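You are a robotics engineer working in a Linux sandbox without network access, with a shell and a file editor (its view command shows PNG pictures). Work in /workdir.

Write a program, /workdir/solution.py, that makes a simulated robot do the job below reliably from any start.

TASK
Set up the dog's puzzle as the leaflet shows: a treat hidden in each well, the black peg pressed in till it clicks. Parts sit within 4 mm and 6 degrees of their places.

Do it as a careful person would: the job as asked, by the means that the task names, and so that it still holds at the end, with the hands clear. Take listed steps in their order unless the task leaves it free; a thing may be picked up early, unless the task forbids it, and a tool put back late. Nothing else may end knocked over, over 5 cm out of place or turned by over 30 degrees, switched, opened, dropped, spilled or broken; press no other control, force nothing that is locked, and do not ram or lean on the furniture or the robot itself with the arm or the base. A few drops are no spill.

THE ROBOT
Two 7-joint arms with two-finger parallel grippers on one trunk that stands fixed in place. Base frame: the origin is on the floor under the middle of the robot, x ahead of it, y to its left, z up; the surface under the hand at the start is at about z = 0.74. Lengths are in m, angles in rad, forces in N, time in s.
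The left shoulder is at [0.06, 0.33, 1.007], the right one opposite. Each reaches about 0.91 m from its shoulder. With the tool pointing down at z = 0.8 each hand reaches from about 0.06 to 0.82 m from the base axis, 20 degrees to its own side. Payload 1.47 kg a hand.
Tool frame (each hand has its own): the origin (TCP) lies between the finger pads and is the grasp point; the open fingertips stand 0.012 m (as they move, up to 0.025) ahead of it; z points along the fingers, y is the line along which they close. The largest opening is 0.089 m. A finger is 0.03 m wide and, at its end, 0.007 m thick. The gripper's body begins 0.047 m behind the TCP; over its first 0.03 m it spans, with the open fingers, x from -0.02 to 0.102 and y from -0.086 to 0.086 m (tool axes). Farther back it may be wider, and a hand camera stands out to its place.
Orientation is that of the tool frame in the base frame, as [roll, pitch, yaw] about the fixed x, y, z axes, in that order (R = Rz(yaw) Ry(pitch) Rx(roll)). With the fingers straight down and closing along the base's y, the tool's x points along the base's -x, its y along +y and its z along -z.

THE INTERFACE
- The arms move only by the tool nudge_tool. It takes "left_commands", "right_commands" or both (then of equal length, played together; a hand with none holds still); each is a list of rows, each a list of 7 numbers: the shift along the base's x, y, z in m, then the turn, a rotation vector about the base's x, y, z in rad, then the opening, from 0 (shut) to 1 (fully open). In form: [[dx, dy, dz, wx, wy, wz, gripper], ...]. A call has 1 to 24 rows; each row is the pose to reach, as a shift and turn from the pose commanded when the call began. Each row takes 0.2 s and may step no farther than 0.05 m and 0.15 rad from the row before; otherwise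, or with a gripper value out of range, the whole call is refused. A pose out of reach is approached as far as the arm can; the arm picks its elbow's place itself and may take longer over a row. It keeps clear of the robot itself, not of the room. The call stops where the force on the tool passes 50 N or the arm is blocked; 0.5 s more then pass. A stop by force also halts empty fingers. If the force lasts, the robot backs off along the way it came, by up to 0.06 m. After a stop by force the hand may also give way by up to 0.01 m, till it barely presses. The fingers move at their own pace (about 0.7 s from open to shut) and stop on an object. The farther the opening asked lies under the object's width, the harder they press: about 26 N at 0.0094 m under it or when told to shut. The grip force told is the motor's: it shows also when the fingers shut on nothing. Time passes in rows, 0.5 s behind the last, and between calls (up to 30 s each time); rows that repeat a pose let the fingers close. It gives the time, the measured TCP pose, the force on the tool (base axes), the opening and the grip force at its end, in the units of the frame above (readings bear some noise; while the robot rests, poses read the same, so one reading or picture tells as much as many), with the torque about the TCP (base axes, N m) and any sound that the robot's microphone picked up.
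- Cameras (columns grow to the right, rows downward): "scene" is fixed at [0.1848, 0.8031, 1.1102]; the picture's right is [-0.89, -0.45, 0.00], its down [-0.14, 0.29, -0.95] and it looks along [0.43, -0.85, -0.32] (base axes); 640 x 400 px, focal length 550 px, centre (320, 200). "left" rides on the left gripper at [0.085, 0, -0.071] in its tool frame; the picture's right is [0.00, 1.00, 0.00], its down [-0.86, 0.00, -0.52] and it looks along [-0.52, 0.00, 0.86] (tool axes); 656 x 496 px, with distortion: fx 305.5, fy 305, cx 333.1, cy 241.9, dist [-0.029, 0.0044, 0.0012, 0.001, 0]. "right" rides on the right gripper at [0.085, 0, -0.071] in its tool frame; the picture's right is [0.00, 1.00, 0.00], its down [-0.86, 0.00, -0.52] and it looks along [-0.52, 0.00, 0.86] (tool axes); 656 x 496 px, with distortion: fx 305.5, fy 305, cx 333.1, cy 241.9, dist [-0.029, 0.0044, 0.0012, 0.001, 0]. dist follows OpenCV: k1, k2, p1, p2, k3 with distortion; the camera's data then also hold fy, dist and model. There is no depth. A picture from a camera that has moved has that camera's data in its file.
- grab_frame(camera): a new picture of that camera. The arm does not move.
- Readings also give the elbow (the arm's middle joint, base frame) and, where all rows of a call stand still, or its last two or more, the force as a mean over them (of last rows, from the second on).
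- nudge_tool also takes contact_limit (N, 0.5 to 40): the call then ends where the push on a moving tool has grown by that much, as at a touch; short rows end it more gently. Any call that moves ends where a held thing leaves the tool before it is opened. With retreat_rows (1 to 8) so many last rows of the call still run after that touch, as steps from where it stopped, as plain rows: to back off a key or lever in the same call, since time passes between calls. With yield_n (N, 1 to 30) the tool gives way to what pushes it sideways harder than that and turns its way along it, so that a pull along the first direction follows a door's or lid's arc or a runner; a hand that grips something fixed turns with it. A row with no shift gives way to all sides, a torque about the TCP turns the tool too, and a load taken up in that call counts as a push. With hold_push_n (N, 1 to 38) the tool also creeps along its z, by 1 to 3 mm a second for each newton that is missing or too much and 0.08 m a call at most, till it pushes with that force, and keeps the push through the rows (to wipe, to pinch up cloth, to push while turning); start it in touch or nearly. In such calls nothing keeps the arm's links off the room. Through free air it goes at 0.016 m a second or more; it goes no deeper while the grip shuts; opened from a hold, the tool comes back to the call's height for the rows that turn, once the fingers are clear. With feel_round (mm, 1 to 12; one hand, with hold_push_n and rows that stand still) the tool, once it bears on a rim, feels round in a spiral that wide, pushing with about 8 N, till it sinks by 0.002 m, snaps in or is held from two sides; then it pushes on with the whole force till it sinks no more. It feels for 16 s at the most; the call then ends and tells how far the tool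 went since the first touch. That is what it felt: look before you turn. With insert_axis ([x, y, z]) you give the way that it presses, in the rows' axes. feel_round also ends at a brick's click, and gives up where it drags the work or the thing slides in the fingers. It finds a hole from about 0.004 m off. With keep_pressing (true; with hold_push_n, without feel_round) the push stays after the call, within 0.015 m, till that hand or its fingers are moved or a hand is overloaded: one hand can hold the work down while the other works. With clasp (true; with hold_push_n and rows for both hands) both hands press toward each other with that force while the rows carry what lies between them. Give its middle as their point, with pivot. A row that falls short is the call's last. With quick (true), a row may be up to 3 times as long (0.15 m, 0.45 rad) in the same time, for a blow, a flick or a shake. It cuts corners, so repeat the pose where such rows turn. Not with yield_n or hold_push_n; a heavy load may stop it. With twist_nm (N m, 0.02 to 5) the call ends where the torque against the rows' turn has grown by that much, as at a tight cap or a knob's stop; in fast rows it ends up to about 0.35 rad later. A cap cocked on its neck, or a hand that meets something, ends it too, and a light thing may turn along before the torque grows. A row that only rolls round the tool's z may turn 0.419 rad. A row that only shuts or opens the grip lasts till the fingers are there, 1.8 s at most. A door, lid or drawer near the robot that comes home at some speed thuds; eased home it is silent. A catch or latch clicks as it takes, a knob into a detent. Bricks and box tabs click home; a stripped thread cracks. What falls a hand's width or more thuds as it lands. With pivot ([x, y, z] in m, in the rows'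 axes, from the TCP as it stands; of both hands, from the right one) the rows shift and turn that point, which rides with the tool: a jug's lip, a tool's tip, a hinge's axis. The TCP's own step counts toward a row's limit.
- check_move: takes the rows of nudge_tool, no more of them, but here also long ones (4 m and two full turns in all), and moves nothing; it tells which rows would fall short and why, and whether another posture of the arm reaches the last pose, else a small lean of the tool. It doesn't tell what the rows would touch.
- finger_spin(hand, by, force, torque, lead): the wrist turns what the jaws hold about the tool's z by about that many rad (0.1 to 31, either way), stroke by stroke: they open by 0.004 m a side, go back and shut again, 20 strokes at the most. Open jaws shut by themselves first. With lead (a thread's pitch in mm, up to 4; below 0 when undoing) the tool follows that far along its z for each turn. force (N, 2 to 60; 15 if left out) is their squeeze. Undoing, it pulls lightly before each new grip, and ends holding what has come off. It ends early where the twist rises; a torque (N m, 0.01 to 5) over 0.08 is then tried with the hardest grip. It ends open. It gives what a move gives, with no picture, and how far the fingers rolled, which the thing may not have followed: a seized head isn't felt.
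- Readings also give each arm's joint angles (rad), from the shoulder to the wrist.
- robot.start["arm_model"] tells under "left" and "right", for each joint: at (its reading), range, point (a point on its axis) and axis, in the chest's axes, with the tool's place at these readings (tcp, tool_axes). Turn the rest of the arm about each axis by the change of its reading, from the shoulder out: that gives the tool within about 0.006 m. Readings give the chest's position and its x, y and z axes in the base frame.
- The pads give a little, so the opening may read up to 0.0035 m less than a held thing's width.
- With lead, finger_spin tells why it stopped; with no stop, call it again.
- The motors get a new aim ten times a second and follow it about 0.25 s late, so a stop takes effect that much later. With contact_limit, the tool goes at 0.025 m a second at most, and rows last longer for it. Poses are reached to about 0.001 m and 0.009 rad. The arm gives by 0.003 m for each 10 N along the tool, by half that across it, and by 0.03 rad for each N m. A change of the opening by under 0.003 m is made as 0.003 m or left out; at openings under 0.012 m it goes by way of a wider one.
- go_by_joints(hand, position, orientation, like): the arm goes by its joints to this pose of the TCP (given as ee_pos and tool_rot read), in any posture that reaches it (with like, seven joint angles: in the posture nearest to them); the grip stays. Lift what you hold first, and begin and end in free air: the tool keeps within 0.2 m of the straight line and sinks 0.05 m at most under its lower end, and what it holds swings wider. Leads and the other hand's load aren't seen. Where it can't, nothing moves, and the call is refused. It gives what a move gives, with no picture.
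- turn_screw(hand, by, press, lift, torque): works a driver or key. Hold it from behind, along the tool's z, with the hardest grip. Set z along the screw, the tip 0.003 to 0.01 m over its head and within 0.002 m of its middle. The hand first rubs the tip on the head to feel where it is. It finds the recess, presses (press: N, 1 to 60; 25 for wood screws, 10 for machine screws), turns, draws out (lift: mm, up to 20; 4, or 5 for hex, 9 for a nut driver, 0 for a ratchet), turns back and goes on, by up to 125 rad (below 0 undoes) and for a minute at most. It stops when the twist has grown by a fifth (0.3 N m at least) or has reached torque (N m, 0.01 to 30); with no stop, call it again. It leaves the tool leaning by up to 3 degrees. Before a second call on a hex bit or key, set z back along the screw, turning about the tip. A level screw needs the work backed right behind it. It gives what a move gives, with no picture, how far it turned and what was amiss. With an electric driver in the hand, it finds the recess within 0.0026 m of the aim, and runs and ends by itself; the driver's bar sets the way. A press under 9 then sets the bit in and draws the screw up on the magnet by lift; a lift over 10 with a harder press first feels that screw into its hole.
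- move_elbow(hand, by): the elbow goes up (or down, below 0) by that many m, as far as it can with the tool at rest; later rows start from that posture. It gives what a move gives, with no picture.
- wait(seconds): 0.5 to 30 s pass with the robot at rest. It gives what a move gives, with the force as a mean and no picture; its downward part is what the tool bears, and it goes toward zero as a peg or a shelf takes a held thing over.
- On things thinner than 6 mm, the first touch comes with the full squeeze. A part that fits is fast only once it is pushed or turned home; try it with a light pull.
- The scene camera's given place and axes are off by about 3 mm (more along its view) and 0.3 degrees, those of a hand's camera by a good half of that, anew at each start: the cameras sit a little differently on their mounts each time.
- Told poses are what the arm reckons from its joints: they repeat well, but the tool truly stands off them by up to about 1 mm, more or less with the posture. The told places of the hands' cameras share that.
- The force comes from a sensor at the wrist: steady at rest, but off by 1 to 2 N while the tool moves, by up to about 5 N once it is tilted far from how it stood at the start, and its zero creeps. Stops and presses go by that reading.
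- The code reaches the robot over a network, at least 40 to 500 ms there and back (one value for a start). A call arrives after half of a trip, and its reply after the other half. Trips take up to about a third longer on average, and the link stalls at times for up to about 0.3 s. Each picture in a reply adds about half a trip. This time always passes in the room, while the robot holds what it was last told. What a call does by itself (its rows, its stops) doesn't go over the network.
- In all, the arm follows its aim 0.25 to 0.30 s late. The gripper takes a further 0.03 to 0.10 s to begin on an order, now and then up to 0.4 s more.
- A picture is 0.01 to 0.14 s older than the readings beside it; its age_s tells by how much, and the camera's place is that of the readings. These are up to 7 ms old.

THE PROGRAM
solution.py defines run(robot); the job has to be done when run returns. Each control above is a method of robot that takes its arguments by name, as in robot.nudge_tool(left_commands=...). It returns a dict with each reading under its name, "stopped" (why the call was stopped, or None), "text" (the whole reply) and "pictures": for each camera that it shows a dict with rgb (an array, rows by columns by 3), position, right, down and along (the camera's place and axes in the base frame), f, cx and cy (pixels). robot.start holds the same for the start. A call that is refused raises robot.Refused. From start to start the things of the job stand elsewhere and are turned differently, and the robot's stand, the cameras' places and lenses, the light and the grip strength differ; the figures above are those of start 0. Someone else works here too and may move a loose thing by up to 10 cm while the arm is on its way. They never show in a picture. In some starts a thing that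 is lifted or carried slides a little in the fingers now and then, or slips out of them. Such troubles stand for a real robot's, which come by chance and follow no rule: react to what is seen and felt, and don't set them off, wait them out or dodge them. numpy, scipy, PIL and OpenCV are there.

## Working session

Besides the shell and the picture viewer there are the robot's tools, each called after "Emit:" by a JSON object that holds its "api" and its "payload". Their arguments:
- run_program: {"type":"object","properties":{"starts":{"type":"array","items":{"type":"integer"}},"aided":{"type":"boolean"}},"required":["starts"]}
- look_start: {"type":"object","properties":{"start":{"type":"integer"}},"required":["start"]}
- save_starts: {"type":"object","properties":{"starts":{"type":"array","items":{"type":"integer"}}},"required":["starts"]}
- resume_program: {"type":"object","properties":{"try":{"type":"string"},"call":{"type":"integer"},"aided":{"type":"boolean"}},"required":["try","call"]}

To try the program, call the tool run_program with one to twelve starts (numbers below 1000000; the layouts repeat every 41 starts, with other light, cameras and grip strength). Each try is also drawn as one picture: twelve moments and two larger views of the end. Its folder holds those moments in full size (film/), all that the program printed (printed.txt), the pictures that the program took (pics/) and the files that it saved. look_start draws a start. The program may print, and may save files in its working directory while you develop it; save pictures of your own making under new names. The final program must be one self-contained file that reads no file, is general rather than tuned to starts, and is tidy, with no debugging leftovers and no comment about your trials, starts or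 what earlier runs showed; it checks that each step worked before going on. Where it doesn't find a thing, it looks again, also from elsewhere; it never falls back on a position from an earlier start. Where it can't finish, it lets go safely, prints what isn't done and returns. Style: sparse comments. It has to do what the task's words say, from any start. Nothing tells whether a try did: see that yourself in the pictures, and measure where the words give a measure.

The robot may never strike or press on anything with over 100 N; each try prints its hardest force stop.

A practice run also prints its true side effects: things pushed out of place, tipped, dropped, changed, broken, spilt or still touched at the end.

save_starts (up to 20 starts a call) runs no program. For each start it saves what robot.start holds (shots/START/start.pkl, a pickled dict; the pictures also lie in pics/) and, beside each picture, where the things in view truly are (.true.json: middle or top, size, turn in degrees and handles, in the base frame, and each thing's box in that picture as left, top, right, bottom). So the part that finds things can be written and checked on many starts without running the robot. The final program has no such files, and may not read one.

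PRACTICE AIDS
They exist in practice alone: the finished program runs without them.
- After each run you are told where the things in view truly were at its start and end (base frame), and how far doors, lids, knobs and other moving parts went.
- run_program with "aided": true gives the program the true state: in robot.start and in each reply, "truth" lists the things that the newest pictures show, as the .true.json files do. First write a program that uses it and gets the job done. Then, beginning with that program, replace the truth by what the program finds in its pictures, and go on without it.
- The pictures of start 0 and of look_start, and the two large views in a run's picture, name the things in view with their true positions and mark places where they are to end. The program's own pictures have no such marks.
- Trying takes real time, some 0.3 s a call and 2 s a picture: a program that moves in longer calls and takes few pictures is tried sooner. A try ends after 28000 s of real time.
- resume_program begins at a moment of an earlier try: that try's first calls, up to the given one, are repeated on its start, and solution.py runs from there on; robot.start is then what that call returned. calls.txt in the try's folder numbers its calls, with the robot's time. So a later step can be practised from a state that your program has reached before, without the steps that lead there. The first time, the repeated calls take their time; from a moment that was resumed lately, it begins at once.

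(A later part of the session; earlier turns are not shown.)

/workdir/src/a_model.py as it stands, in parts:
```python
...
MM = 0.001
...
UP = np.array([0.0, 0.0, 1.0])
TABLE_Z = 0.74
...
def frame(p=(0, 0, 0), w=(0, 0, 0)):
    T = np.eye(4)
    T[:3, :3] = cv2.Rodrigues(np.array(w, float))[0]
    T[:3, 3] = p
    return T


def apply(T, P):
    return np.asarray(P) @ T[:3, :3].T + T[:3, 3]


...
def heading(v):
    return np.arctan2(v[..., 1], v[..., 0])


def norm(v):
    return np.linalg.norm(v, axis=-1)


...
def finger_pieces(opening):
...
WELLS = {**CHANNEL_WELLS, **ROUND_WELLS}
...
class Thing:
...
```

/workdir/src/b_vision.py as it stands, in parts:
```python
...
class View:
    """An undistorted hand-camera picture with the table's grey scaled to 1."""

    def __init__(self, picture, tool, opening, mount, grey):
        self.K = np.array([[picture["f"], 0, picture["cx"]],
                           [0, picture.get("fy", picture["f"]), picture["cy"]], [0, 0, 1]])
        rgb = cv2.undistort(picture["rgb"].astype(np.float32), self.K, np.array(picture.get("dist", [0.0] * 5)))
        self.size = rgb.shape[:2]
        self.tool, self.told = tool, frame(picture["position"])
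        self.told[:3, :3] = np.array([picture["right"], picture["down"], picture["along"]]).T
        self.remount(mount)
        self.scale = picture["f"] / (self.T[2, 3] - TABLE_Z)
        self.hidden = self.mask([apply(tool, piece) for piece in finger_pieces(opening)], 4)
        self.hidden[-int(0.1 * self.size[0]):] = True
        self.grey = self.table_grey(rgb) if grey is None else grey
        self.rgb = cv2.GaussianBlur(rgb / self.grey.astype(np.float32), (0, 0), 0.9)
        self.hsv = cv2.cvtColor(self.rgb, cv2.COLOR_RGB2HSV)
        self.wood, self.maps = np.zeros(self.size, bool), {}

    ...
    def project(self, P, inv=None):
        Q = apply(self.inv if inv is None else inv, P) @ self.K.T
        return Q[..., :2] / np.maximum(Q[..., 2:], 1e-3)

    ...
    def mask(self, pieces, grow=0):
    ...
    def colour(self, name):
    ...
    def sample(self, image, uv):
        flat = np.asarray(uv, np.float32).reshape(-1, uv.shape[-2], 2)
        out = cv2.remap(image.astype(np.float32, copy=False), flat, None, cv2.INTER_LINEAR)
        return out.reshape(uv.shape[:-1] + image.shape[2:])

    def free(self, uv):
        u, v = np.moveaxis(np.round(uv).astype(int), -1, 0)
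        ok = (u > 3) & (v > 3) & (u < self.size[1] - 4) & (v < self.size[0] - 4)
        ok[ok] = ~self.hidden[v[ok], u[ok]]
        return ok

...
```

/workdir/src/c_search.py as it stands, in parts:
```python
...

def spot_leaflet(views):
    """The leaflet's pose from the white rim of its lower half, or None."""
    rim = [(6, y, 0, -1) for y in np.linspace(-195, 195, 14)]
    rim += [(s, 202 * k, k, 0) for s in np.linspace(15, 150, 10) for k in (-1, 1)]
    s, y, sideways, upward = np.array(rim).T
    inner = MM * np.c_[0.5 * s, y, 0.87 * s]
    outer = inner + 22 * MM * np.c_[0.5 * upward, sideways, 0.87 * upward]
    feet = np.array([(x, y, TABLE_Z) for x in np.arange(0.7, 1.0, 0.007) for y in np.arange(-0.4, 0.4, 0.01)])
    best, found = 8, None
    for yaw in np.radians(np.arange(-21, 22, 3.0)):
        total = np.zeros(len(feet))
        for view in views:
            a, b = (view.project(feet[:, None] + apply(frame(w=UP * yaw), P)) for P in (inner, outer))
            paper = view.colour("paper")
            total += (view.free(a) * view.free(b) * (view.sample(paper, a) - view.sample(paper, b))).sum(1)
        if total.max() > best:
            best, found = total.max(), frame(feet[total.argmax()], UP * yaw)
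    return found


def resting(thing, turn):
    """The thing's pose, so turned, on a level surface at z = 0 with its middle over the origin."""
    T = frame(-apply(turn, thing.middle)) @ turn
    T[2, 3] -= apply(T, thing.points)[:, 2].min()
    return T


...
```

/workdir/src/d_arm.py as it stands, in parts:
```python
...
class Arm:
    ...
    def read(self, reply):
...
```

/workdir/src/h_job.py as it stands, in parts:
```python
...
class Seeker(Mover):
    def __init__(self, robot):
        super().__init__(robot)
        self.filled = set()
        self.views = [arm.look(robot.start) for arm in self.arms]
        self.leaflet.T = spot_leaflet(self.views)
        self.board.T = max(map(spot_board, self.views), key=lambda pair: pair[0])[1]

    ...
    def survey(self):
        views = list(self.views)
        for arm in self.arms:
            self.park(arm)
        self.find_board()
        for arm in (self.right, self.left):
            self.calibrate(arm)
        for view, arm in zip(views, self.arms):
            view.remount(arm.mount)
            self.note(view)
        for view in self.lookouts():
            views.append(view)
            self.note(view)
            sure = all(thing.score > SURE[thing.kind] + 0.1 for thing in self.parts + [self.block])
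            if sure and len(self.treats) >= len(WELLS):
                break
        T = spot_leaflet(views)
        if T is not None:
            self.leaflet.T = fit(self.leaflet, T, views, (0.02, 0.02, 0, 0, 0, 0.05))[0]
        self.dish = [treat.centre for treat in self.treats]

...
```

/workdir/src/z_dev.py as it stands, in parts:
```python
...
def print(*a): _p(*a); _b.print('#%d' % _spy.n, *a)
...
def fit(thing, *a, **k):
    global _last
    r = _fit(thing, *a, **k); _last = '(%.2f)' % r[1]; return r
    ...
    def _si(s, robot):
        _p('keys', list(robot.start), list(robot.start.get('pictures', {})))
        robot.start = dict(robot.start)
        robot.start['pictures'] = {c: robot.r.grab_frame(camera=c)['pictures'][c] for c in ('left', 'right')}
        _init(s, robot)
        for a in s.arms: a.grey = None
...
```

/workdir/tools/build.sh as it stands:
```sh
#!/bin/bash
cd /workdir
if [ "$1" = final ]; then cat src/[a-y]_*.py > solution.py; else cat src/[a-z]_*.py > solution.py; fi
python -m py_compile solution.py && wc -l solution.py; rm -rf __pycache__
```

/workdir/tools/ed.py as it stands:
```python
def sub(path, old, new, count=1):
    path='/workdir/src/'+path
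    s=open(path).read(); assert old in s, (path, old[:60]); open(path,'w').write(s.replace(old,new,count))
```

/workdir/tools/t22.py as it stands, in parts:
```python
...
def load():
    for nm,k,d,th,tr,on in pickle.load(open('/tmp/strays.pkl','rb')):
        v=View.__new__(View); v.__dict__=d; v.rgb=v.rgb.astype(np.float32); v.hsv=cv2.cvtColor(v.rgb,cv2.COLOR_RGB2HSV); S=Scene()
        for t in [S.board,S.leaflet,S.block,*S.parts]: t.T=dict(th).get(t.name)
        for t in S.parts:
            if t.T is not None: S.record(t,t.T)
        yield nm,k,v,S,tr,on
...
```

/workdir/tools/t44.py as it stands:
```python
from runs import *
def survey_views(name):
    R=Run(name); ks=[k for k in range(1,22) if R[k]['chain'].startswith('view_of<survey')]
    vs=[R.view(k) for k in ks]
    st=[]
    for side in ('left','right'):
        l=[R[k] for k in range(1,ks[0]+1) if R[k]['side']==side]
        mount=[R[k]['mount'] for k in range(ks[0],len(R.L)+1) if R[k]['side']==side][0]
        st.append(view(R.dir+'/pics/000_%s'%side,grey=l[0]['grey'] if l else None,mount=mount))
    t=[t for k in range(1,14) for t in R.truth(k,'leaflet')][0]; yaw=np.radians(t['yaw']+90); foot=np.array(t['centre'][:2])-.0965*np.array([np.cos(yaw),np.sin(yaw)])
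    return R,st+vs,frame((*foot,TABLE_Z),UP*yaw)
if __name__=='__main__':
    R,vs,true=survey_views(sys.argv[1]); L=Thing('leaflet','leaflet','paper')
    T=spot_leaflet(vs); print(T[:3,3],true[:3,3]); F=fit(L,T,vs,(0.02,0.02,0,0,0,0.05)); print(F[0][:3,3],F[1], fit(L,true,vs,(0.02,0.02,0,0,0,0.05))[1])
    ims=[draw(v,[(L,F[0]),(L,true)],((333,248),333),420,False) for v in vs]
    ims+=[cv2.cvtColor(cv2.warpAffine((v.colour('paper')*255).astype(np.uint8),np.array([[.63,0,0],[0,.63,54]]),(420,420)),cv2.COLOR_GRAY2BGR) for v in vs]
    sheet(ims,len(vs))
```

View /workdir/view/a.png

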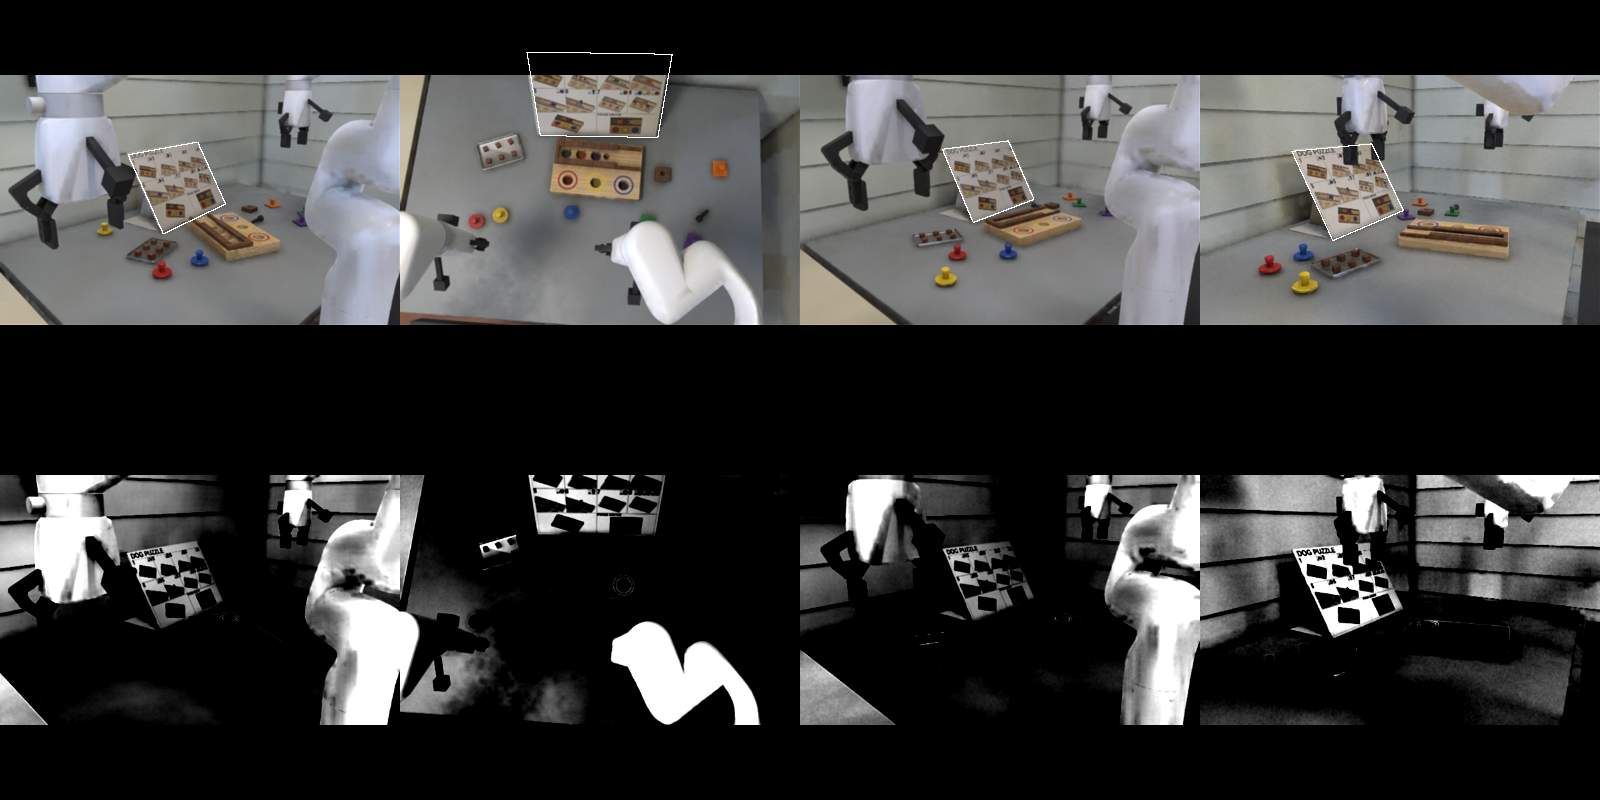

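```bash
cd /workdir/tools; python - <<'E'
from ed import sub
sub('b_vision.py','''    """An undistorted hand-camera picture with the table's grey scaled to 1."""

    def __init__(self, picture, tool, opening, mount, grey):
''','''    """An undistorted picture with the table's grey scaled to 1; the tool is that of a hand's camera."""

    def __init__(self, picture, tool=None, opening=None, mount=(0,) * 6, grey=None):
''')
sub('b_vision.py','''        self.hidden = self.mask([apply(tool, piece) for piece in finger_pieces(opening)], 4)
        self.hidden[-int(0.1 * self.size[0]):] = True
''','''        self.hidden = self.mask([] if tool is None else [apply(tool, piece) for piece in finger_pieces(opening)], 4)
        self.hidden[-int(0.1 * self.size[0]):] = True
''')
s=open('/workdir/src/c_search.py').read()
a=s.index('def spot_leaflet'); b=s.index('def resting(')
s=s[:a]+'''def spot_leaflet(leaflet, views, overview):
    """Places the leaflet: the white rim of its lower half gives the candidates, and its outline decides."""
    rim = [(6, y, 0, -1) for y in np.linspace(-195, 195, 14)]
    rim += [(s, 202 * k, k, 0) for s in np.linspace(15, 150, 10) for k in (-1, 1)]
    s, y, sideways, upward = np.array(rim).T
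    inner = MM * np.c_[0.5 * s, y, 0.87 * s]
    outer = inner + 22 * MM * np.c_[0.5 * upward, sideways, 0.87 * upward]
    feet = np.array([(x, y, TABLE_Z) for x in np.arange(0.7, 1.0, 0.007) for y in np.arange(-0.4, 0.4, 0.01)])
    yaws = np.radians(np.arange(-21, 22, 3.0))
    totals = np.zeros((len(yaws), len(feet)))
    for total, yaw in zip(totals, yaws):
        for view in views + [overview]:
            a, b = (view.project(feet[:, None] + apply(frame(w=UP * yaw), P)) for P in (inner, outer))
            paper = view.colour("paper")
            total += (view.free(a) * view.free(b) * (view.sample(paper, a) - view.sample(paper, b))).sum(1)
    best, spread = 2, (0.02, 0.02, 0, 0, 0, 0.05)
    for _ in range(6):
        i, k = np.unravel_index(totals.argmax(), totals.shape)
        T, share = fit(leaflet, frame(feet[k], UP * yaws[i]), views + [overview], spread)
        if totals[i, k] * share > best:
            best, leaflet.T = totals[i, k] * share, fit(leaflet, T, views, spread)[0]
        totals[:, norm(feet - feet[k]) < 0.05] = 0


'''+s[b:]
open('/workdir/src/c_search.py','w').write(s)
sub('h_job.py','''        self.leaflet.T = spot_leaflet(self.views)
''','''        self.overview = View(robot.start["pictures"]["scene"])
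        spot_leaflet(self.leaflet, self.views, self.overview)
''')
sub('h_job.py','''        T = spot_leaflet(views)
        if T is not None:
            self.leaflet.T = fit(self.leaflet, T, views, (0.02, 0.02, 0, 0, 0, 0.05))[0]
''','''        spot_leaflet(self.leaflet, views, self.overview)
''')
sub('z_dev.py',"for c in ('left', 'right')}","for c in ('left', 'right', 'scene')}")
E
cat > t49.py <<'E'
import os; os.environ['OMP_NUM_THREADS']=os.environ['OPENBLAS_NUM_THREADS']='1'
from t44 import *
cv2.setNumThreads(1)
def one(name):
    R,vs,true=survey_views(name); o=View(cam.load(R.dir+"/pics/000_scene")); out=name
    for n in (2,len(vs)):
        L=Thing('leaflet','leaflet','paper'); spot_leaflet(L,vs[:n],o)
        c=lambda T:apply(T,[(0,-.21,0),(0,.21,0)])
        out+=' | n%d %s %.1f worst corner %.0f'%(n,((L.T[:2,3]-true[:2,3])*1000).round(),np.degrees(heading(L.T[:3,0])-heading(true[:3,0])),norm(c(L.T)-c(true)).max()*1000)
    return out
if __name__=='__main__':
    from multiprocessing import Pool
    N=[os.path.basename(d) for p in sys.argv[1:] for d in sorted(glob.glob('/workdir/runs/'+p)) if os.path.exists(d+'/looks.pkl')]
    for o in Pool(2).imap(one,N): print(o,flush=True)
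E
timeout 570 python t49.py '031_*' '029_*' '027_*' '028_start1[01][09]' '022_*' '021_*' '020_*' '024_start25'; ls ../shots | wc -l
```

```text
031_start217 | n2 [ 5. -4.] 0.4 worst corner 7 | n5 [ 1. -1.] -0.0 worst corner 1
031_start218 | n2 [6. 1.] -0.4 worst corner 8 | n3 [6. 1.] -0.4 worst corner 8
031_start219 | n2 [ 3. -3.] 0.6 worst corner 6 | n3 [ 3. -3.] 0.6 worst corner 6
031_start220 | n2 [ 6. -3.] -0.2 worst corner 7 | n6 [ 0. -0.] -0.1 worst corner 1
031_start221 | n2 [ 7. -2.] 0.6 worst corner 9 | n5 [ 2. -1.] 0.5 worst corner 4
031_start222 | n2 [2. 0.] 0.7 worst corner 4 | n5 [0. 1.] 0.4 worst corner 2
031_start223 | n2 [ 6. -1.] -0.4 worst corner 7 | n3 [ 6. -1.] -0.5 worst corner 8
031_start224 | n2 [ 7. -3.] -0.3 worst corner 8 | n4 [ 5. -1.] -0.1 worst corner 6
031_start226 | n2 [ 5. -0.] -0.8 worst corner 8 | n5 [2. 0.] -1.1 worst corner 6
031_start227 | n2 [ 6. -2.] -0.0 worst corner 7 | n3 [ 6. -2.] -0.0 worst corner 7
031_start228 | n2 [ 5. -3.] 0.3 worst corner 7 | n5 [ 1. -2.] 0.1 worst corner 2
031_start232 | n2 [ 5. -3.] -0.3 worst corner 7 | n4 [ 5. -2.] -0.8 worst corner 8
029_start104 | n2 [ 6. -4.] 0.8 worst corner 10 | n3 [ 6. -4.] 0.8 worst corner 10
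029_start108 | n2 [8. 0.] -0.3 worst corner 10 | n5 [2. 2.] -0.3 worst corner 3
029_start147 | n2 [ 7. -5.] 0.0 worst corner 9 | n5 [ 1. -1.] -0.7 worst corner 4
029_start151 | n2 [ 7. -3.] -0.0 worst corner 7 | n3 [ 7. -2.] -0.1 worst corner 8
029_start89 | n2 [ 9. -3.] 0.2 worst corner 10 | n3 [ 8. -3.] 0.8 worst corner 11
029_start96 | n2 [7. 1.] 0.2 worst corner 7 | n5 [3. 0.] 0.3 worst corner 4
027_start103 | n2 [ 8. -4.] -0.6 worst corner 11 | n3 [ 8. -4.] -0.6 worst corner 11
027_start105 | n2 [ 7. -2.] 0.1 worst corner 8 | n5 [ 1. -1.] 0.3 worst corner 2
027_start107 | n2 [ 1. -1.] -0.4 worst corner 2 | n5 [ 1. -0.] 0.0 worst corner 1
027_start20 | n2 [1. 0.] 0.8 worst corner 4 | n3 [1. 0.] 0.8 worst corner 4
027_start24 | n2 [ 4. -2.] 1.7 worst corner 11 | n5 [ 1. -1.] 0.3 worst corner 2
027_start61 | n2 [6. 2.] 0.0 worst corner 6 | n3 [6. 2.] 0.0 worst corner 6
027_start65 | n2 [ 5. -4.] -0.1 worst corner 7 | n5 [1. 0.] -0.1 worst corner 1
027_start70 | n2 [ 4. -3.] -0.0 worst corner 5 | n4 [ 2. -3.] -0.3 worst corner 5
028_start109 | n2 [ 7. -2.] 0.9 worst corner 10 | n3 [ 7. -2.] 0.9 worst corner 10
028_start110 | n2 [ 4. -4.] -0.3 worst corner 7 | n3 [ 4. -4.] -0.2 worst corner 6
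022_start46 | n2 [6. 1.] -0.4 worst corner 8 | n3 [6. 1.] -0.3 worst corner 7
022_start47 | n2 [10. -1.] 0.1 worst corner 10 | n5 [1. 1.] -0.2 worst corner 2
022_start49 | n2 [ 9. -4.] -1.1 worst corner 14 | n5 [3. 1.] -0.7 worst corner 6
022_start50 | n2 [8. 1.] -0.2 worst corner 9 | n9 [1. 2.] 0.3 worst corner 3
022_start51 | n2 [ 9. -4.] 0.8 worst corner 13 | n5 [ 2. -0.] 0.3 worst corner 3
022_start52 | n2 [4. 0.] 0.4 worst corner 5 | n4 [ 1. -0.] 0.6 worst corner 3
022_start53 | n2 [ 5. -4.] -0.6 worst corner 8 | n5 [ 2. -3.] -0.1 worst corner 4
022_start54 | n2 [ 5. -1.] -0.1 worst corner 5 | n3 [ 5. -1.] -0.1 worst corner 5
021_start42 | n2 [ 5. -0.] 0.5 worst corner 7 | n5 [1. 2.] 0.4 worst corner 3
021_start43 | n2 [ 8. -3.] -0.1 worst corner 8 | n5 [ 2. -1.] 0.2 worst corner 3
021_start44 | n2 [8. 0.] -0.5 worst corner 10 | n4 [ 8. -1.] -0.4 worst corner 10
021_start59 | n2 [5. 0.] -0.1 worst corner 6 | n4 [5. 1.] 0.3 worst corner 6
020_start41 | n2 [ 7. -2.] 0.3 worst corner 8 | n3 [ 7. -2.] 0.3 worst corner 8
020_start45 | n2 [ 6. -1.] 0.1 worst corner 7 | n5 [1. 0.] 0.1 worst corner 2
020_start48 | n2 [ 8. -3.] 0.4 worst corner 10 | n3 [ 8. -3.] 0.5 worst corner 10
020_start55 | n2 [ 6. -3.] 0.8 worst corner 10 | n4 [-0. -1.] 0.2 worst corner 2
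020_start59 | n2 [5. 1.] -0.1 worst corner 6 | n4 [5. 1.] 0.2 worst corner 5
020_start60 | n2 [ 7. -3.] -0.2 worst corner 8 | n5 [1. 1.] -0.3 worst corner 2
024_start25 | n2 [ 8. -2.] 0.1 worst corner 9 | n3 [ 8. -2.] 0.1 worst corner 9
20
```

```bash
cd /workdir/tools; python - <<'E'
from ed import sub
sub('h_job.py','if sure and len(self.treats) >= len(WELLS):','if sure and len(self.treats) >= len(WELLS) and self.leaflet.T is not None:')
E
./build.sh
```

```text
1957 solution.py
```

Emit:
{"api": "run_program", "payload": {"starts": [224,205,206,207,208,209,210,211,212,213,214,215], "aided": true}}

```text
start 224: the program ran to its end; ended at 590 s after 287 calls; force stops 0; side effects: none; picture: runs/032_start224/film.png
truly, at the start (base frame, m): puzzle board middle [0.582, 0.003, 0.763], turned -21.0 degrees; dog treat middle [0.64, 0.285, 0.752], turned -84.0 degrees; dog treat middle [0.656, 0.243, 0.752], turned -77.0 degrees; dog treat middle [0.673, 0.201, 0.752], turned -70.0 degrees; dog treat middle [0.683, 0.302, 0.752], turned -63.0 degrees; dog treat middle [0.699, 0.26, 0.752], turned -56.0 degrees; dog treat middle [0.716, 0.218, 0.752], turned -49.0 degrees; blue lid middle [0.525, 0.204, 0.759], turned -92.0 degrees; red lid middle [0.546, 0.323, 0.759], turned -136.0 degrees; yellow lid middle [0.908, 0.279, 0.759], turned 8.0 degrees; orange slider middle [0.675, -0.392, 0.757], turned 67.0 degrees; purple slider middle [0.477, -0.288, 0.757], turned 63.0 degrees; green slider middle [0.518, -0.388, 0.757], turned -134.0 degrees; locking peg middle [0.605, -0.184, 0.75], turned 7.0 degrees; peg block middle [0.707, -0.273, 0.749], turned -90.0 degrees; cup lid middle [0.597, 0.857, 0.747], turned -90.0 degrees
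truly, at the end (base frame, m): puzzle board middle [0.582, 0.003, 0.763], turned -21.0 degrees; blue lid middle [0.652, -0.078, 0.784], turned -132.0 degrees; red lid middle [0.475, -0.009, 0.784], turned -179.0 degrees; yellow lid middle [0.564, -0.044, 0.784], turned 36.0 degrees; orange slider middle [0.544, 0.066, 0.789], turned -21.0 degrees; purple slider middle [0.592, 0.047, 0.789], turned 159.0 degrees; green slider middle [0.496, 0.084, 0.789], turned 159.0 degrees; locking peg middle [0.624, 0.035, 0.773], turned -103.0 degrees
#105 Trying again: the orange slider slipped out of the fingers
#164 Trying again: the peg has shifted
#287 The puzzle is set up.
#287 real 1156 cpu 54

start 205: the program ran to its end; ended at 557 s after 282 calls; force stops 0; side effects: none; picture: runs/032_start205/film.png
truly, at the start (base frame, m): puzzle board middle [0.549, -0.071, 0.763], turned 94.0 degrees; dog treat middle [0.597, 0.268, 0.752], turned -93.0 degrees; dog treat middle [0.606, 0.224, 0.752], turned -86.0 degrees; dog treat middle [0.615, 0.18, 0.752], turned -79.0 degrees; dog treat middle [0.642, 0.278, 0.752], turned -72.0 degrees; dog treat middle [0.651, 0.234, 0.752], turned -65.0 degrees; dog treat middle [0.66, 0.189, 0.752], turned -58.0 degrees; blue lid middle [0.527, 0.372, 0.759], turned 87.0 degrees; red lid middle [0.87, 0.225, 0.759], turned 50.0 degrees; yellow lid middle [0.447, 0.288, 0.759], turned -166.0 degrees; orange slider middle [0.604, -0.293, 0.757], turned -94.0 degrees; purple slider middle [0.747, -0.179, 0.757], turned 176.0 degrees; green slider middle [0.42, -0.401, 0.757], turned 81.0 degrees; locking peg middle [0.56, -0.482, 0.75], turned -106.0 degrees; treat dish middle [0.628, 0.229, 0.746],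 turned -78.0 degrees; peg block middle [0.707, -0.323, 0.749], turned -90.0 degrees
truly, at the end (base frame, m): puzzle board middle [0.549, -0.071, 0.763], turned 94.0 degrees; blue lid middle [0.592, 0.028, 0.784], turned 47.0 degrees; red lid middle [0.605, -0.163, 0.784], turned -35.0 degrees; yellow lid middle [0.599, -0.067, 0.784], turned 169.0 degrees; orange slider middle [0.508, -0.135, 0.789], turned -86.0 degrees; purple slider middle [0.505, -0.085, 0.789], turned -86.0 degrees; green slider middle [0.512, -0.185, 0.789], turned 94.0 degrees; locking peg middle [0.501, -0.047, 0.773], turned 148.0 degrees; treat dish middle [0.628, 0.229, 0.746], turned -78.0 degrees; peg block middle [0.707, -0.323, 0.749], turned -90.0 degrees
#282 The puzzle is set up.
#282 real 1040 cpu 62

start 206: the program ran to its end; ended at 586 s after 277 calls; force stops 0; side effects: none; picture: runs/032_start206/film.png
truly, at the start (base frame, m): puzzle board middle [0.462, -0.026, 0.763], turned -14.0 degrees; dog treat middle [0.639, 0.329, 0.752], turned -121.0 degrees; dog treat middle [0.627, 0.286, 0.752], turned -114.0 degrees; dog treat middle [0.615, 0.243, 0.752], turned -107.0 degrees; dog treat middle [0.683, 0.317, 0.752], turned -100.0 degrees; dog treat middle [0.671, 0.274, 0.752], turned -93.0 degrees; dog treat middle [0.659, 0.23, 0.752], turned -86.0 degrees; blue lid middle [0.73, 0.489, 0.759], turned -78.0 degrees; red lid middle [0.746, 0.073, 0.759], turned -103.0 degrees; yellow lid middle [0.473, 0.407, 0.759], turned -117.0 degrees; orange slider middle [0.452, -0.227, 0.757], turned -164.0 degrees; purple slider middle [0.839, -0.399, 0.757], turned -138.0 degrees; green slider middle [0.549, -0.463, 0.757], turned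 -74.0 degrees; locking peg middle [0.554, -0.395, 0.75], turned -121.0 degrees; treat dish middle [0.649, 0.28, 0.746], turned -106.0 degrees
truly, at the end (base frame, m): puzzle board middle [0.462, -0.026, 0.763], turned -14.0 degrees; blue lid middle [0.542, -0.097, 0.784], turned -141.0 degrees; red lid middle [0.358, -0.052, 0.784], turned -143.0 degrees; yellow lid middle [0.45, -0.074, 0.784], turned -180.0 degrees; orange slider middle [0.415, 0.033, 0.789], turned 166.0 degrees; purple slider middle [0.464, 0.021, 0.789], turned -14.0 degrees; green slider middle [0.366, 0.045, 0.789], turned -14.0 degrees; locking peg middle [0.5, 0.011, 0.773], turned -49.0 degrees; treat dish middle [0.649, 0.28, 0.746], turned -106.0 degrees
#47 Trying again: the fingers did not close on the treat
#66 Trying again: the treat slipped out of the fingers
#277 The puzzle is set up.
#277 real 1142 cpu 53

start 207: the program ran to its end; ended at 524 s after 269 calls; force stops 0; side effects: none; picture: runs/032_start207/film.png
truly, at the start (base frame, m): puzzle board middle [0.553, -0.085, 0.763], turned -91.0 degrees; dog treat middle [0.698, 0.291, 0.752], turned -90.0 degrees; dog treat middle [0.71, 0.247, 0.752], turned -83.0 degrees; dog treat middle [0.721, 0.204, 0.752], turned -76.0 degrees; dog treat middle [0.743, 0.302, 0.752], turned -69.0 degrees; dog treat middle [0.754, 0.259, 0.752], turned -62.0 degrees; dog treat middle [0.766, 0.215, 0.752], turned -55.0 degrees; blue lid middle [0.594, 0.157, 0.759], turned 113.0 degrees; red lid middle [0.43, 0.359, 0.759], turned -169.0 degrees; yellow lid middle [0.447, 0.181, 0.759], turned -119.0 degrees; orange slider middle [0.829, -0.395, 0.757], turned -39.0 degrees; purple slider middle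 [0.436, -0.405, 0.757], turned -59.0 degrees; green slider middle [0.714, -0.194, 0.757], turned -159.0 degrees; locking peg middle [0.567, -0.348, 0.75], turned 2.0 degrees; treat dish middle [0.732, 0.253, 0.746], turned -75.0 degrees; peg block middle [0.707, -0.323, 0.749], turned -90.0 degrees
truly, at the end (base frame, m): puzzle board middle [0.553, -0.085, 0.763], turned -91.0 degrees; blue lid middle [0.502, -0.179, 0.784], turned 84.0 degrees; red lid middle [0.504, 0.011, 0.784], turned 160.0 degrees; yellow lid middle [0.503, -0.083, 0.784], turned -134.0 degrees; orange slider middle [0.598, -0.025, 0.789], turned 89.0 degrees; purple slider middle [0.598, -0.075, 0.789], turned -91.0 degrees; green slider middle [0.599, 0.025, 0.789], turned -91.0 degrees; locking peg middle [0.597, -0.113, 0.773], turned -89.0 degrees; peg block middle [0.707, -0.323, 0.749], turned -90.0 degrees
#269 The puzzle is set up.
#269 real 992 cpu 50

start 208: the program ran to its end; ended at 557 s after 298 calls; force stops 0; side effects: none; picture: runs/032_start208/film.png
truly, at the start (base frame, m): puzzle board middle [0.549, -0.064, 0.763], turned -111.0 degrees; dog treat middle [0.694, 0.265, 0.752], turned -103.0 degrees; dog treat middle [0.695, 0.22, 0.752], turned -96.0 degrees; dog treat middle [0.697, 0.175, 0.752], turned -89.0 degrees; dog treat middle [0.74, 0.267, 0.752], turned -82.0 degrees; dog treat middle [0.741, 0.222, 0.752], turned -75.0 degrees; dog treat middle [0.743, 0.177, 0.752], turned -68.0 degrees; blue lid middle [0.533, 0.224, 0.759], turned 75.0 degrees; red lid middle [0.724, 0.367, 0.759], turned 114.0 degrees; yellow lid middle [0.764, 0.052, 0.759], turned 47.0 degrees; orange slider middle [0.737, -0.058, 0.757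], turned 10.0 degrees; purple slider middle [0.535, -0.552, 0.757], turned -4.0 degrees; green slider middle [0.519, -0.325, 0.757], turned 73.0 degrees; locking peg middle [0.765, -0.242, 0.75], turned -38.0 degrees; peg block middle [0.707, -0.323, 0.749], turned -90.0 degrees; treat dish middle [0.718, 0.221, 0.746], turned -88.0 degrees
truly, at the end (base frame, m): puzzle board middle [0.549, -0.064, 0.763], turned -111.0 degrees; blue lid middle [0.468, -0.134, 0.784], turned 45.0 degrees; red lid middle [0.536, 0.044, 0.784], turned 81.0 degrees; yellow lid middle [0.501, -0.045, 0.784], turned 52.0 degrees; orange slider middle [0.612, -0.023, 0.789], turned 69.0 degrees; purple slider middle [0.594, -0.07, 0.789], turned 69.0 degrees; green slider middle [0.63, 0.024, 0.789], turned 69.0 degrees; locking peg middle [0.58, -0.105, 0.773], turned -24.0 degrees
#188 Trying again: the treat is not where it was
#298 The puzzle is set up.
#298 real 1162 cpu 61

start 209: the program ran to its end; ended at 560 s after 279 calls; force stops 0; side effects: none; picture: runs/032_start209/film.png
truly, at the start (base frame, m): puzzle board middle [0.583, -0.105, 0.763], turned -89.0 degrees; dog treat middle [0.647, 0.22, 0.752], turned -95.0 degrees; dog treat middle [0.655, 0.175, 0.752], turned -88.0 degrees; dog treat middle [0.663, 0.131, 0.752], turned -81.0 degrees; dog treat middle [0.692, 0.228, 0.752], turned -74.0 degrees; dog treat middle [0.7, 0.183, 0.752], turned -67.0 degrees; dog treat middle [0.708, 0.139, 0.752], turned -60.0 degrees; blue lid middle [0.56, 0.251, 0.759], turned 41.0 degrees; red lid middle [0.929, 0.255, 0.759], turned -136.0 degrees; yellow lid middle [0.591, 0.398, 0.759], turned 174.0 degrees; orange slider middle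 [0.756, -0.18, 0.757], turned 1.0 degrees; purple slider middle [0.438, -0.356, 0.757], turned 113.0 degrees; green slider middle [0.433, -0.241, 0.757], turned 16.0 degrees; locking peg middle [0.761, -0.095, 0.75], turned -111.0 degrees; peg block middle [0.707, -0.323, 0.749], turned -90.0 degrees; treat dish middle [0.677, 0.179, 0.746], turned -80.0 degrees
truly, at the end (base frame, m): puzzle board middle [0.583, -0.105, 0.763], turned -89.0 degrees; blue lid middle [0.534, -0.2, 0.784], turned -13.0 degrees; red lid middle [0.531, -0.01, 0.784], turned -92.0 degrees; yellow lid middle [0.532, -0.105, 0.784], turned 124.0 degrees; orange slider middle [0.626, -0.044, 0.789], turned 91.0 degrees; purple slider middle [0.627, -0.094, 0.789], turned 91.0 degrees; green slider middle [0.626, 0.006, 0.789], turned 91.0 degrees; locking peg middle [0.628, -0.132, 0.773], turned -106.0 degrees; peg block middle [0.707, -0.323, 0.749], turned -90.0 degrees
#279 The puzzle is set up.
#279 real 1063 cpu 59

start 210: the program ran to its end; ended at 640 s after 299 calls; force stops 0; side effects: none; picture: runs/032_start210/film.png
truly, at the start (base frame, m): puzzle board middle [0.45, -0.145, 0.763], turned -84.0 degrees; dog treat middle [0.67, 0.256, 0.752], turned -100.0 degrees; dog treat middle [0.674, 0.211, 0.752], turned -93.0 degrees; dog treat middle [0.678, 0.167, 0.752], turned -86.0 degrees; dog treat middle [0.716, 0.26, 0.752], turned -79.0 degrees; dog treat middle [0.72, 0.216, 0.752], turned -72.0 degrees; dog treat middle [0.724, 0.171, 0.752], turned -65.0 degrees; blue lid middle [0.701, 0.381, 0.759], turned -40.0 degrees; red lid middle [0.589, 0.185, 0.759], turned 34.0 degrees; yellow lid middle [0.476, 0.262, 0.759], turned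 104.0 degrees; orange slider middle [0.436, -0.397, 0.757], turned -132.0 degrees; purple slider middle [0.603, -0.427, 0.757], turned 96.0 degrees; green slider middle [0.862, -0.321, 0.757], turned -112.0 degrees; locking peg middle [0.782, -0.342, 0.75], turned -15.0 degrees; peg block middle [0.707, -0.323, 0.749], turned -90.0 degrees; treat dish middle [0.697, 0.213, 0.746], turned -85.0 degrees
truly, at the end (base frame, m): puzzle board middle [0.45, -0.145, 0.763], turned -85.0 degrees; blue lid middle [0.409, -0.243, 0.784], turned -105.0 degrees; red lid middle [0.391, -0.055, 0.784], turned 2.0 degrees; yellow lid middle [0.4, -0.149, 0.784], turned 54.0 degrees; orange slider middle [0.488, -0.082, 0.789], turned -84.0 degrees; purple slider middle [0.493, -0.132, 0.789], turned 96.0 degrees; green slider middle [0.483, -0.031, 0.789], turned 95.0 degrees; locking peg middle [0.497, -0.168, 0.773], turned -126.0 degrees
#185 Trying again: the fingers did not close on the treat
#299 The puzzle is set up.
#299 real 1214 cpu 58

start 211: the program ran to its end; ended at 531 s after 281 calls; force stops 0; side effects: none; picture: runs/032_start211/film.png
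truly, at the start (base frame, m): puzzle board middle [0.622, -0.052, 0.763], turned 106.0 degrees; dog treat middle [0.686, 0.298, 0.752], turned -122.0 degrees; dog treat middle [0.673, 0.254, 0.752], turned -115.0 degrees; dog treat middle [0.66, 0.211, 0.752], turned -108.0 degrees; dog treat middle [0.73, 0.284, 0.752], turned -101.0 degrees; dog treat middle [0.717, 0.241, 0.752], turned -94.0 degrees; dog treat middle [0.704, 0.198, 0.752], turned -87.0 degrees; blue lid middle [0.541, 0.21, 0.759], turned -56.0 degrees; red lid middle [0.503, 0.375, 0.759], turned -171.0 degrees; yellow lid middle [0.824, 0.36, 0.759], turned -173.0 degrees; orange slider middle [0.574, -0.442, 0.757], turned -133.0 degrees; purple slider middle [0.712, -0.43, 0.757], turned 72.0 degrees; green slider middle [0.606, -0.315, 0.757], turned -120.0 degrees; locking peg middle [0.803, -0.276, 0.75], turned -35.0 degrees; peg block middle [0.707, -0.323, 0.749], turned -90.0 degrees; treat dish middle [0.695, 0.248, 0.746], turned -107.0 degrees
truly, at the end (base frame, m): puzzle board middle [0.622, -0.052, 0.763], turned 106.0 degrees; blue lid middle [0.643, 0.053, 0.784], turned -61.0 degrees; red lid middle [0.696, -0.13, 0.784], turned -120.0 degrees; yellow lid middle [0.67, -0.039, 0.784], turned 157.0 degrees; orange slider middle [0.594, -0.12, 0.789], turned -74.0 degrees; purple slider middle [0.581, -0.072, 0.789], turned 106.0 degrees; green slider middle [0.608, -0.169, 0.789], turned -74.0 degrees; locking peg middle [0.57, -0.038, 0.773], turned 171.0 degrees; peg block middle [0.707, -0.323, 0.749], turned -90.0 degrees
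#281 The puzzle is set up.
#281 real 1028 cpu 59

start 212: the program ran to its end; ended at 675 s after 286 calls; force stops 0; side effects: none; picture: runs/032_start212/film.png
truly, at the start (base frame, m): puzzle board middle [0.575, -0.036, 0.763], turned -89.0 degrees; dog treat middle [0.693, 0.273, 0.752], turned -101.0 degrees; dog treat middle [0.697, 0.228, 0.752], turned -94.0 degrees; dog treat middle [0.7, 0.183, 0.752], turned -87.0 degrees; dog treat middle [0.739, 0.276, 0.752], turned -80.0 degrees; dog treat middle [0.742, 0.231, 0.752], turned -73.0 degrees; dog treat middle [0.746, 0.187, 0.752], turned -66.0 degrees; blue lid middle [0.608, 0.321, 0.759], turned -66.0 degrees; red lid middle [0.854, 0.186, 0.759], turned -122.0 degrees; yellow lid middle [0.521, 0.25, 0.759], turned 111.0 degrees; orange slider middle [0.75, -0.102, 0.757], turned -1.0 degrees; purple slider middle [0.618, -0.411, 0.757], turned 132.0 degrees; green slider middle [0.454, -0.463, 0.757], turned 152.0 degrees; locking peg middle [0.443, -0.239, 0.75], turned -176.0 degrees; cup lid middle [0.597, 0.807, 0.747], turned -90.0 degrees; peg block middle [0.707, -0.323, 0.749], turned -90.0 degrees
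truly, at the end (base frame, m): puzzle board middle [0.574, -0.036, 0.763], turned -89.0 degrees; blue lid middle [0.527, -0.131, 0.784], turned -105.0 degrees; red lid middle [0.522, 0.059, 0.784], turned 136.0 degrees; yellow lid middle [0.524, -0.037, 0.784], turned 87.0 degrees; orange slider middle [0.618, 0.024, 0.789], turned -89.0 degrees; purple slider middle [0.62, -0.026, 0.789], turned 91.0 degrees; green slider middle [0.617, 0.075, 0.789], turned 91.0 degrees; locking peg middle [0.619, -0.063, 0.773], turned -72.0 degrees
#286 The puzzle is set up.
#286 real 1269 cpu 58

start 213: the program ran to its end; ended at 533 s after 288 calls; force stops 0; side effects: none; picture: runs/032_start213/film.png
truly, at the start (base frame, m): puzzle board middle [0.583, -0.029, 0.763], turned 90.0 degrees; dog treat middle [0.686, 0.342, 0.752], turned -91.0 degrees; dog treat middle [0.697, 0.299, 0.752], turned -84.0 degrees; dog treat middle [0.708, 0.255, 0.752], turned -77.0 degrees; dog treat middle [0.73, 0.354, 0.752], turned -70.0 degrees; dog treat middle [0.742, 0.31, 0.752], turned -63.0 degrees; dog treat middle [0.753, 0.267, 0.752], turned -56.0 degrees; blue lid middle [0.563, 0.233, 0.759], turned -31.0 degrees; red lid middle [0.783, 0.163, 0.759], turned -34.0 degrees; yellow lid middle [0.677, 0.461, 0.759], turned -50.0 degrees; orange slider middle [0.703, -0.488, 0.757], turned 84.0 degrees; purple slider middle [0.606, -0.395, 0.757], turned 2.0 degrees; green slider middle [0.418, -0.274, 0.757], turned -144.0 degrees; locking peg middle [0.763, -0.007, 0.75], turned 97.0 degrees; peg block middle [0.707, -0.273, 0.749], turned -90.0 degrees
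truly, at the end (base frame, m): puzzle board middle [0.583, -0.029, 0.763], turned 90.0 degrees; blue lid middle [0.634, 0.066, 0.784], turned -45.0 degrees; red lid middle [0.633, -0.124, 0.784], turned -59.0 degrees; yellow lid middle [0.633, -0.029, 0.784], turned -95.0 degrees; orange slider middle [0.537, -0.088, 0.789], turned 90.0 degrees; purple slider middle [0.538, -0.037, 0.789], turned 90.0 degrees; green slider middle [0.537, -0.138, 0.789], turned -90.0 degrees; locking peg middle [0.538, -0.001, 0.773], turned 107.0 degrees
#212 Trying again: the fingers did not close on the treat
#288 The puzzle is set up.
#288 real 1084 cpu 59

start 214: the program ran to its end; ended at 583 s after 281 calls; force stops 0; side effects: none; picture: runs/032_start214/film.png
truly, at the start (base frame, m): puzzle board middle [0.554, -0.05, 0.763], turned -100.0 degrees; dog treat middle [0.711, 0.278, 0.752], turned -109.0 degrees; dog treat middle [0.708, 0.233, 0.752], turned -102.0 degrees; dog treat middle [0.705, 0.188, 0.752], turned -95.0 degrees; dog treat middle [0.757, 0.275, 0.752], turned -88.0 degrees; dog treat middle [0.754, 0.23, 0.752], turned -81.0 degrees; dog treat middle [0.751, 0.185, 0.752], turned -74.0 degrees; blue lid middle [0.623, 0.34, 0.759], turned -164.0 degrees; red lid middle [0.747, 0.096, 0.759], turned -133.0 degrees; yellow lid middle [0.5, 0.225, 0.759], turned -147.0 degrees; orange slider middle [0.406, -0.354, 0.757], turned -24.0 degrees; purple slider middle [0.747, -0.149, 0.757], turned 68.0 degrees; green slider middle [0.588, -0.44, 0.757], turned 120.0 degrees; locking peg middle [0.761, -0.397, 0.75], turned -74.0 degrees; peg block middle [0.707, -0.323, 0.749], turned -90.0 degrees
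truly, at the end (base frame, m): puzzle board middle [0.554, -0.05, 0.763], turned -100.0 degrees; blue lid middle [0.489, -0.134, 0.784], turned 151.0 degrees; red lid middle [0.52, 0.053, 0.784], turned -144.0 degrees; yellow lid middle [0.506, -0.041, 0.784], turned -178.0 degrees; orange slider middle [0.608, 0.002, 0.789], turned 80.0 degrees; purple slider middle [0.6, -0.049, 0.789], turned 80.0 degrees; green slider middle [0.617, 0.052, 0.789], turned 80.0 degrees; locking peg middle [0.594, -0.085, 0.773], turned -51.0 degrees; peg block middle [0.707, -0.323, 0.749], turned -90.0 degrees
#281 The puzzle is set up.
#281 real 1196 cpu 59

start 215: the program ran to its end; ended at 561 s after 270 calls; force stops 0; side effects: none; picture: runs/032_start215/film.png
truly, at the start (base frame, m): puzzle board middle [0.529, -0.14, 0.763], turned 97.0 degrees; dog treat middle [0.674, 0.206, 0.752], turned -112.0 degrees; dog treat middle [0.669, 0.161, 0.752], turned -105.0 degrees; dog treat middle [0.663, 0.116, 0.752], turned -98.0 degrees; dog treat middle [0.719, 0.2, 0.752], turned -91.0 degrees; dog treat middle [0.714, 0.156, 0.752], turned -84.0 degrees; dog treat middle [0.709, 0.111, 0.752], turned -77.0 degrees; blue lid middle [0.426, 0.15, 0.759], turned 44.0 degrees; red lid middle [0.621, 0.455, 0.759], turned 174.0 degrees; yellow lid middle [0.818, 0.258, 0.759], turned -22.0 degrees; orange slider middle [0.809, -0.407, 0.757], turned 132.0 degrees; purple slider middle [0.711, -0.122, 0.757], turned 33.0 degrees; green slider middle [0.637, -0.408, 0.757], turned 55.0 degrees; locking peg middle [0.741, -0.442, 0.75], turned -6.0 degrees; treat dish middle [0.691, 0.158, 0.746], turned -97.0 degrees; peg block middle [0.707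, -0.323, 0.749], turned -90.0 degrees
truly, at the end (base frame, m): puzzle board middle [0.529, -0.14, 0.763], turned 97.0 degrees; blue lid middle [0.566, -0.039, 0.784], turned 40.0 degrees; red lid middle [0.59, -0.228, 0.784], turned 79.0 degrees; yellow lid middle [0.579, -0.133, 0.784], turned -51.0 degrees; orange slider middle [0.492, -0.205, 0.789], turned -83.0 degrees; purple slider middle [0.485, -0.154, 0.789], turned 97.0 degrees; green slider middle [0.499, -0.255, 0.789], turned 97.0 degrees; locking peg middle [0.48, -0.118, 0.773], turned 138.0 degrees; peg block middle [0.707, -0.323, 0.749], turned -90.0 degrees
#270 The puzzle is set up.
#270 real 1079 cpu 53
```

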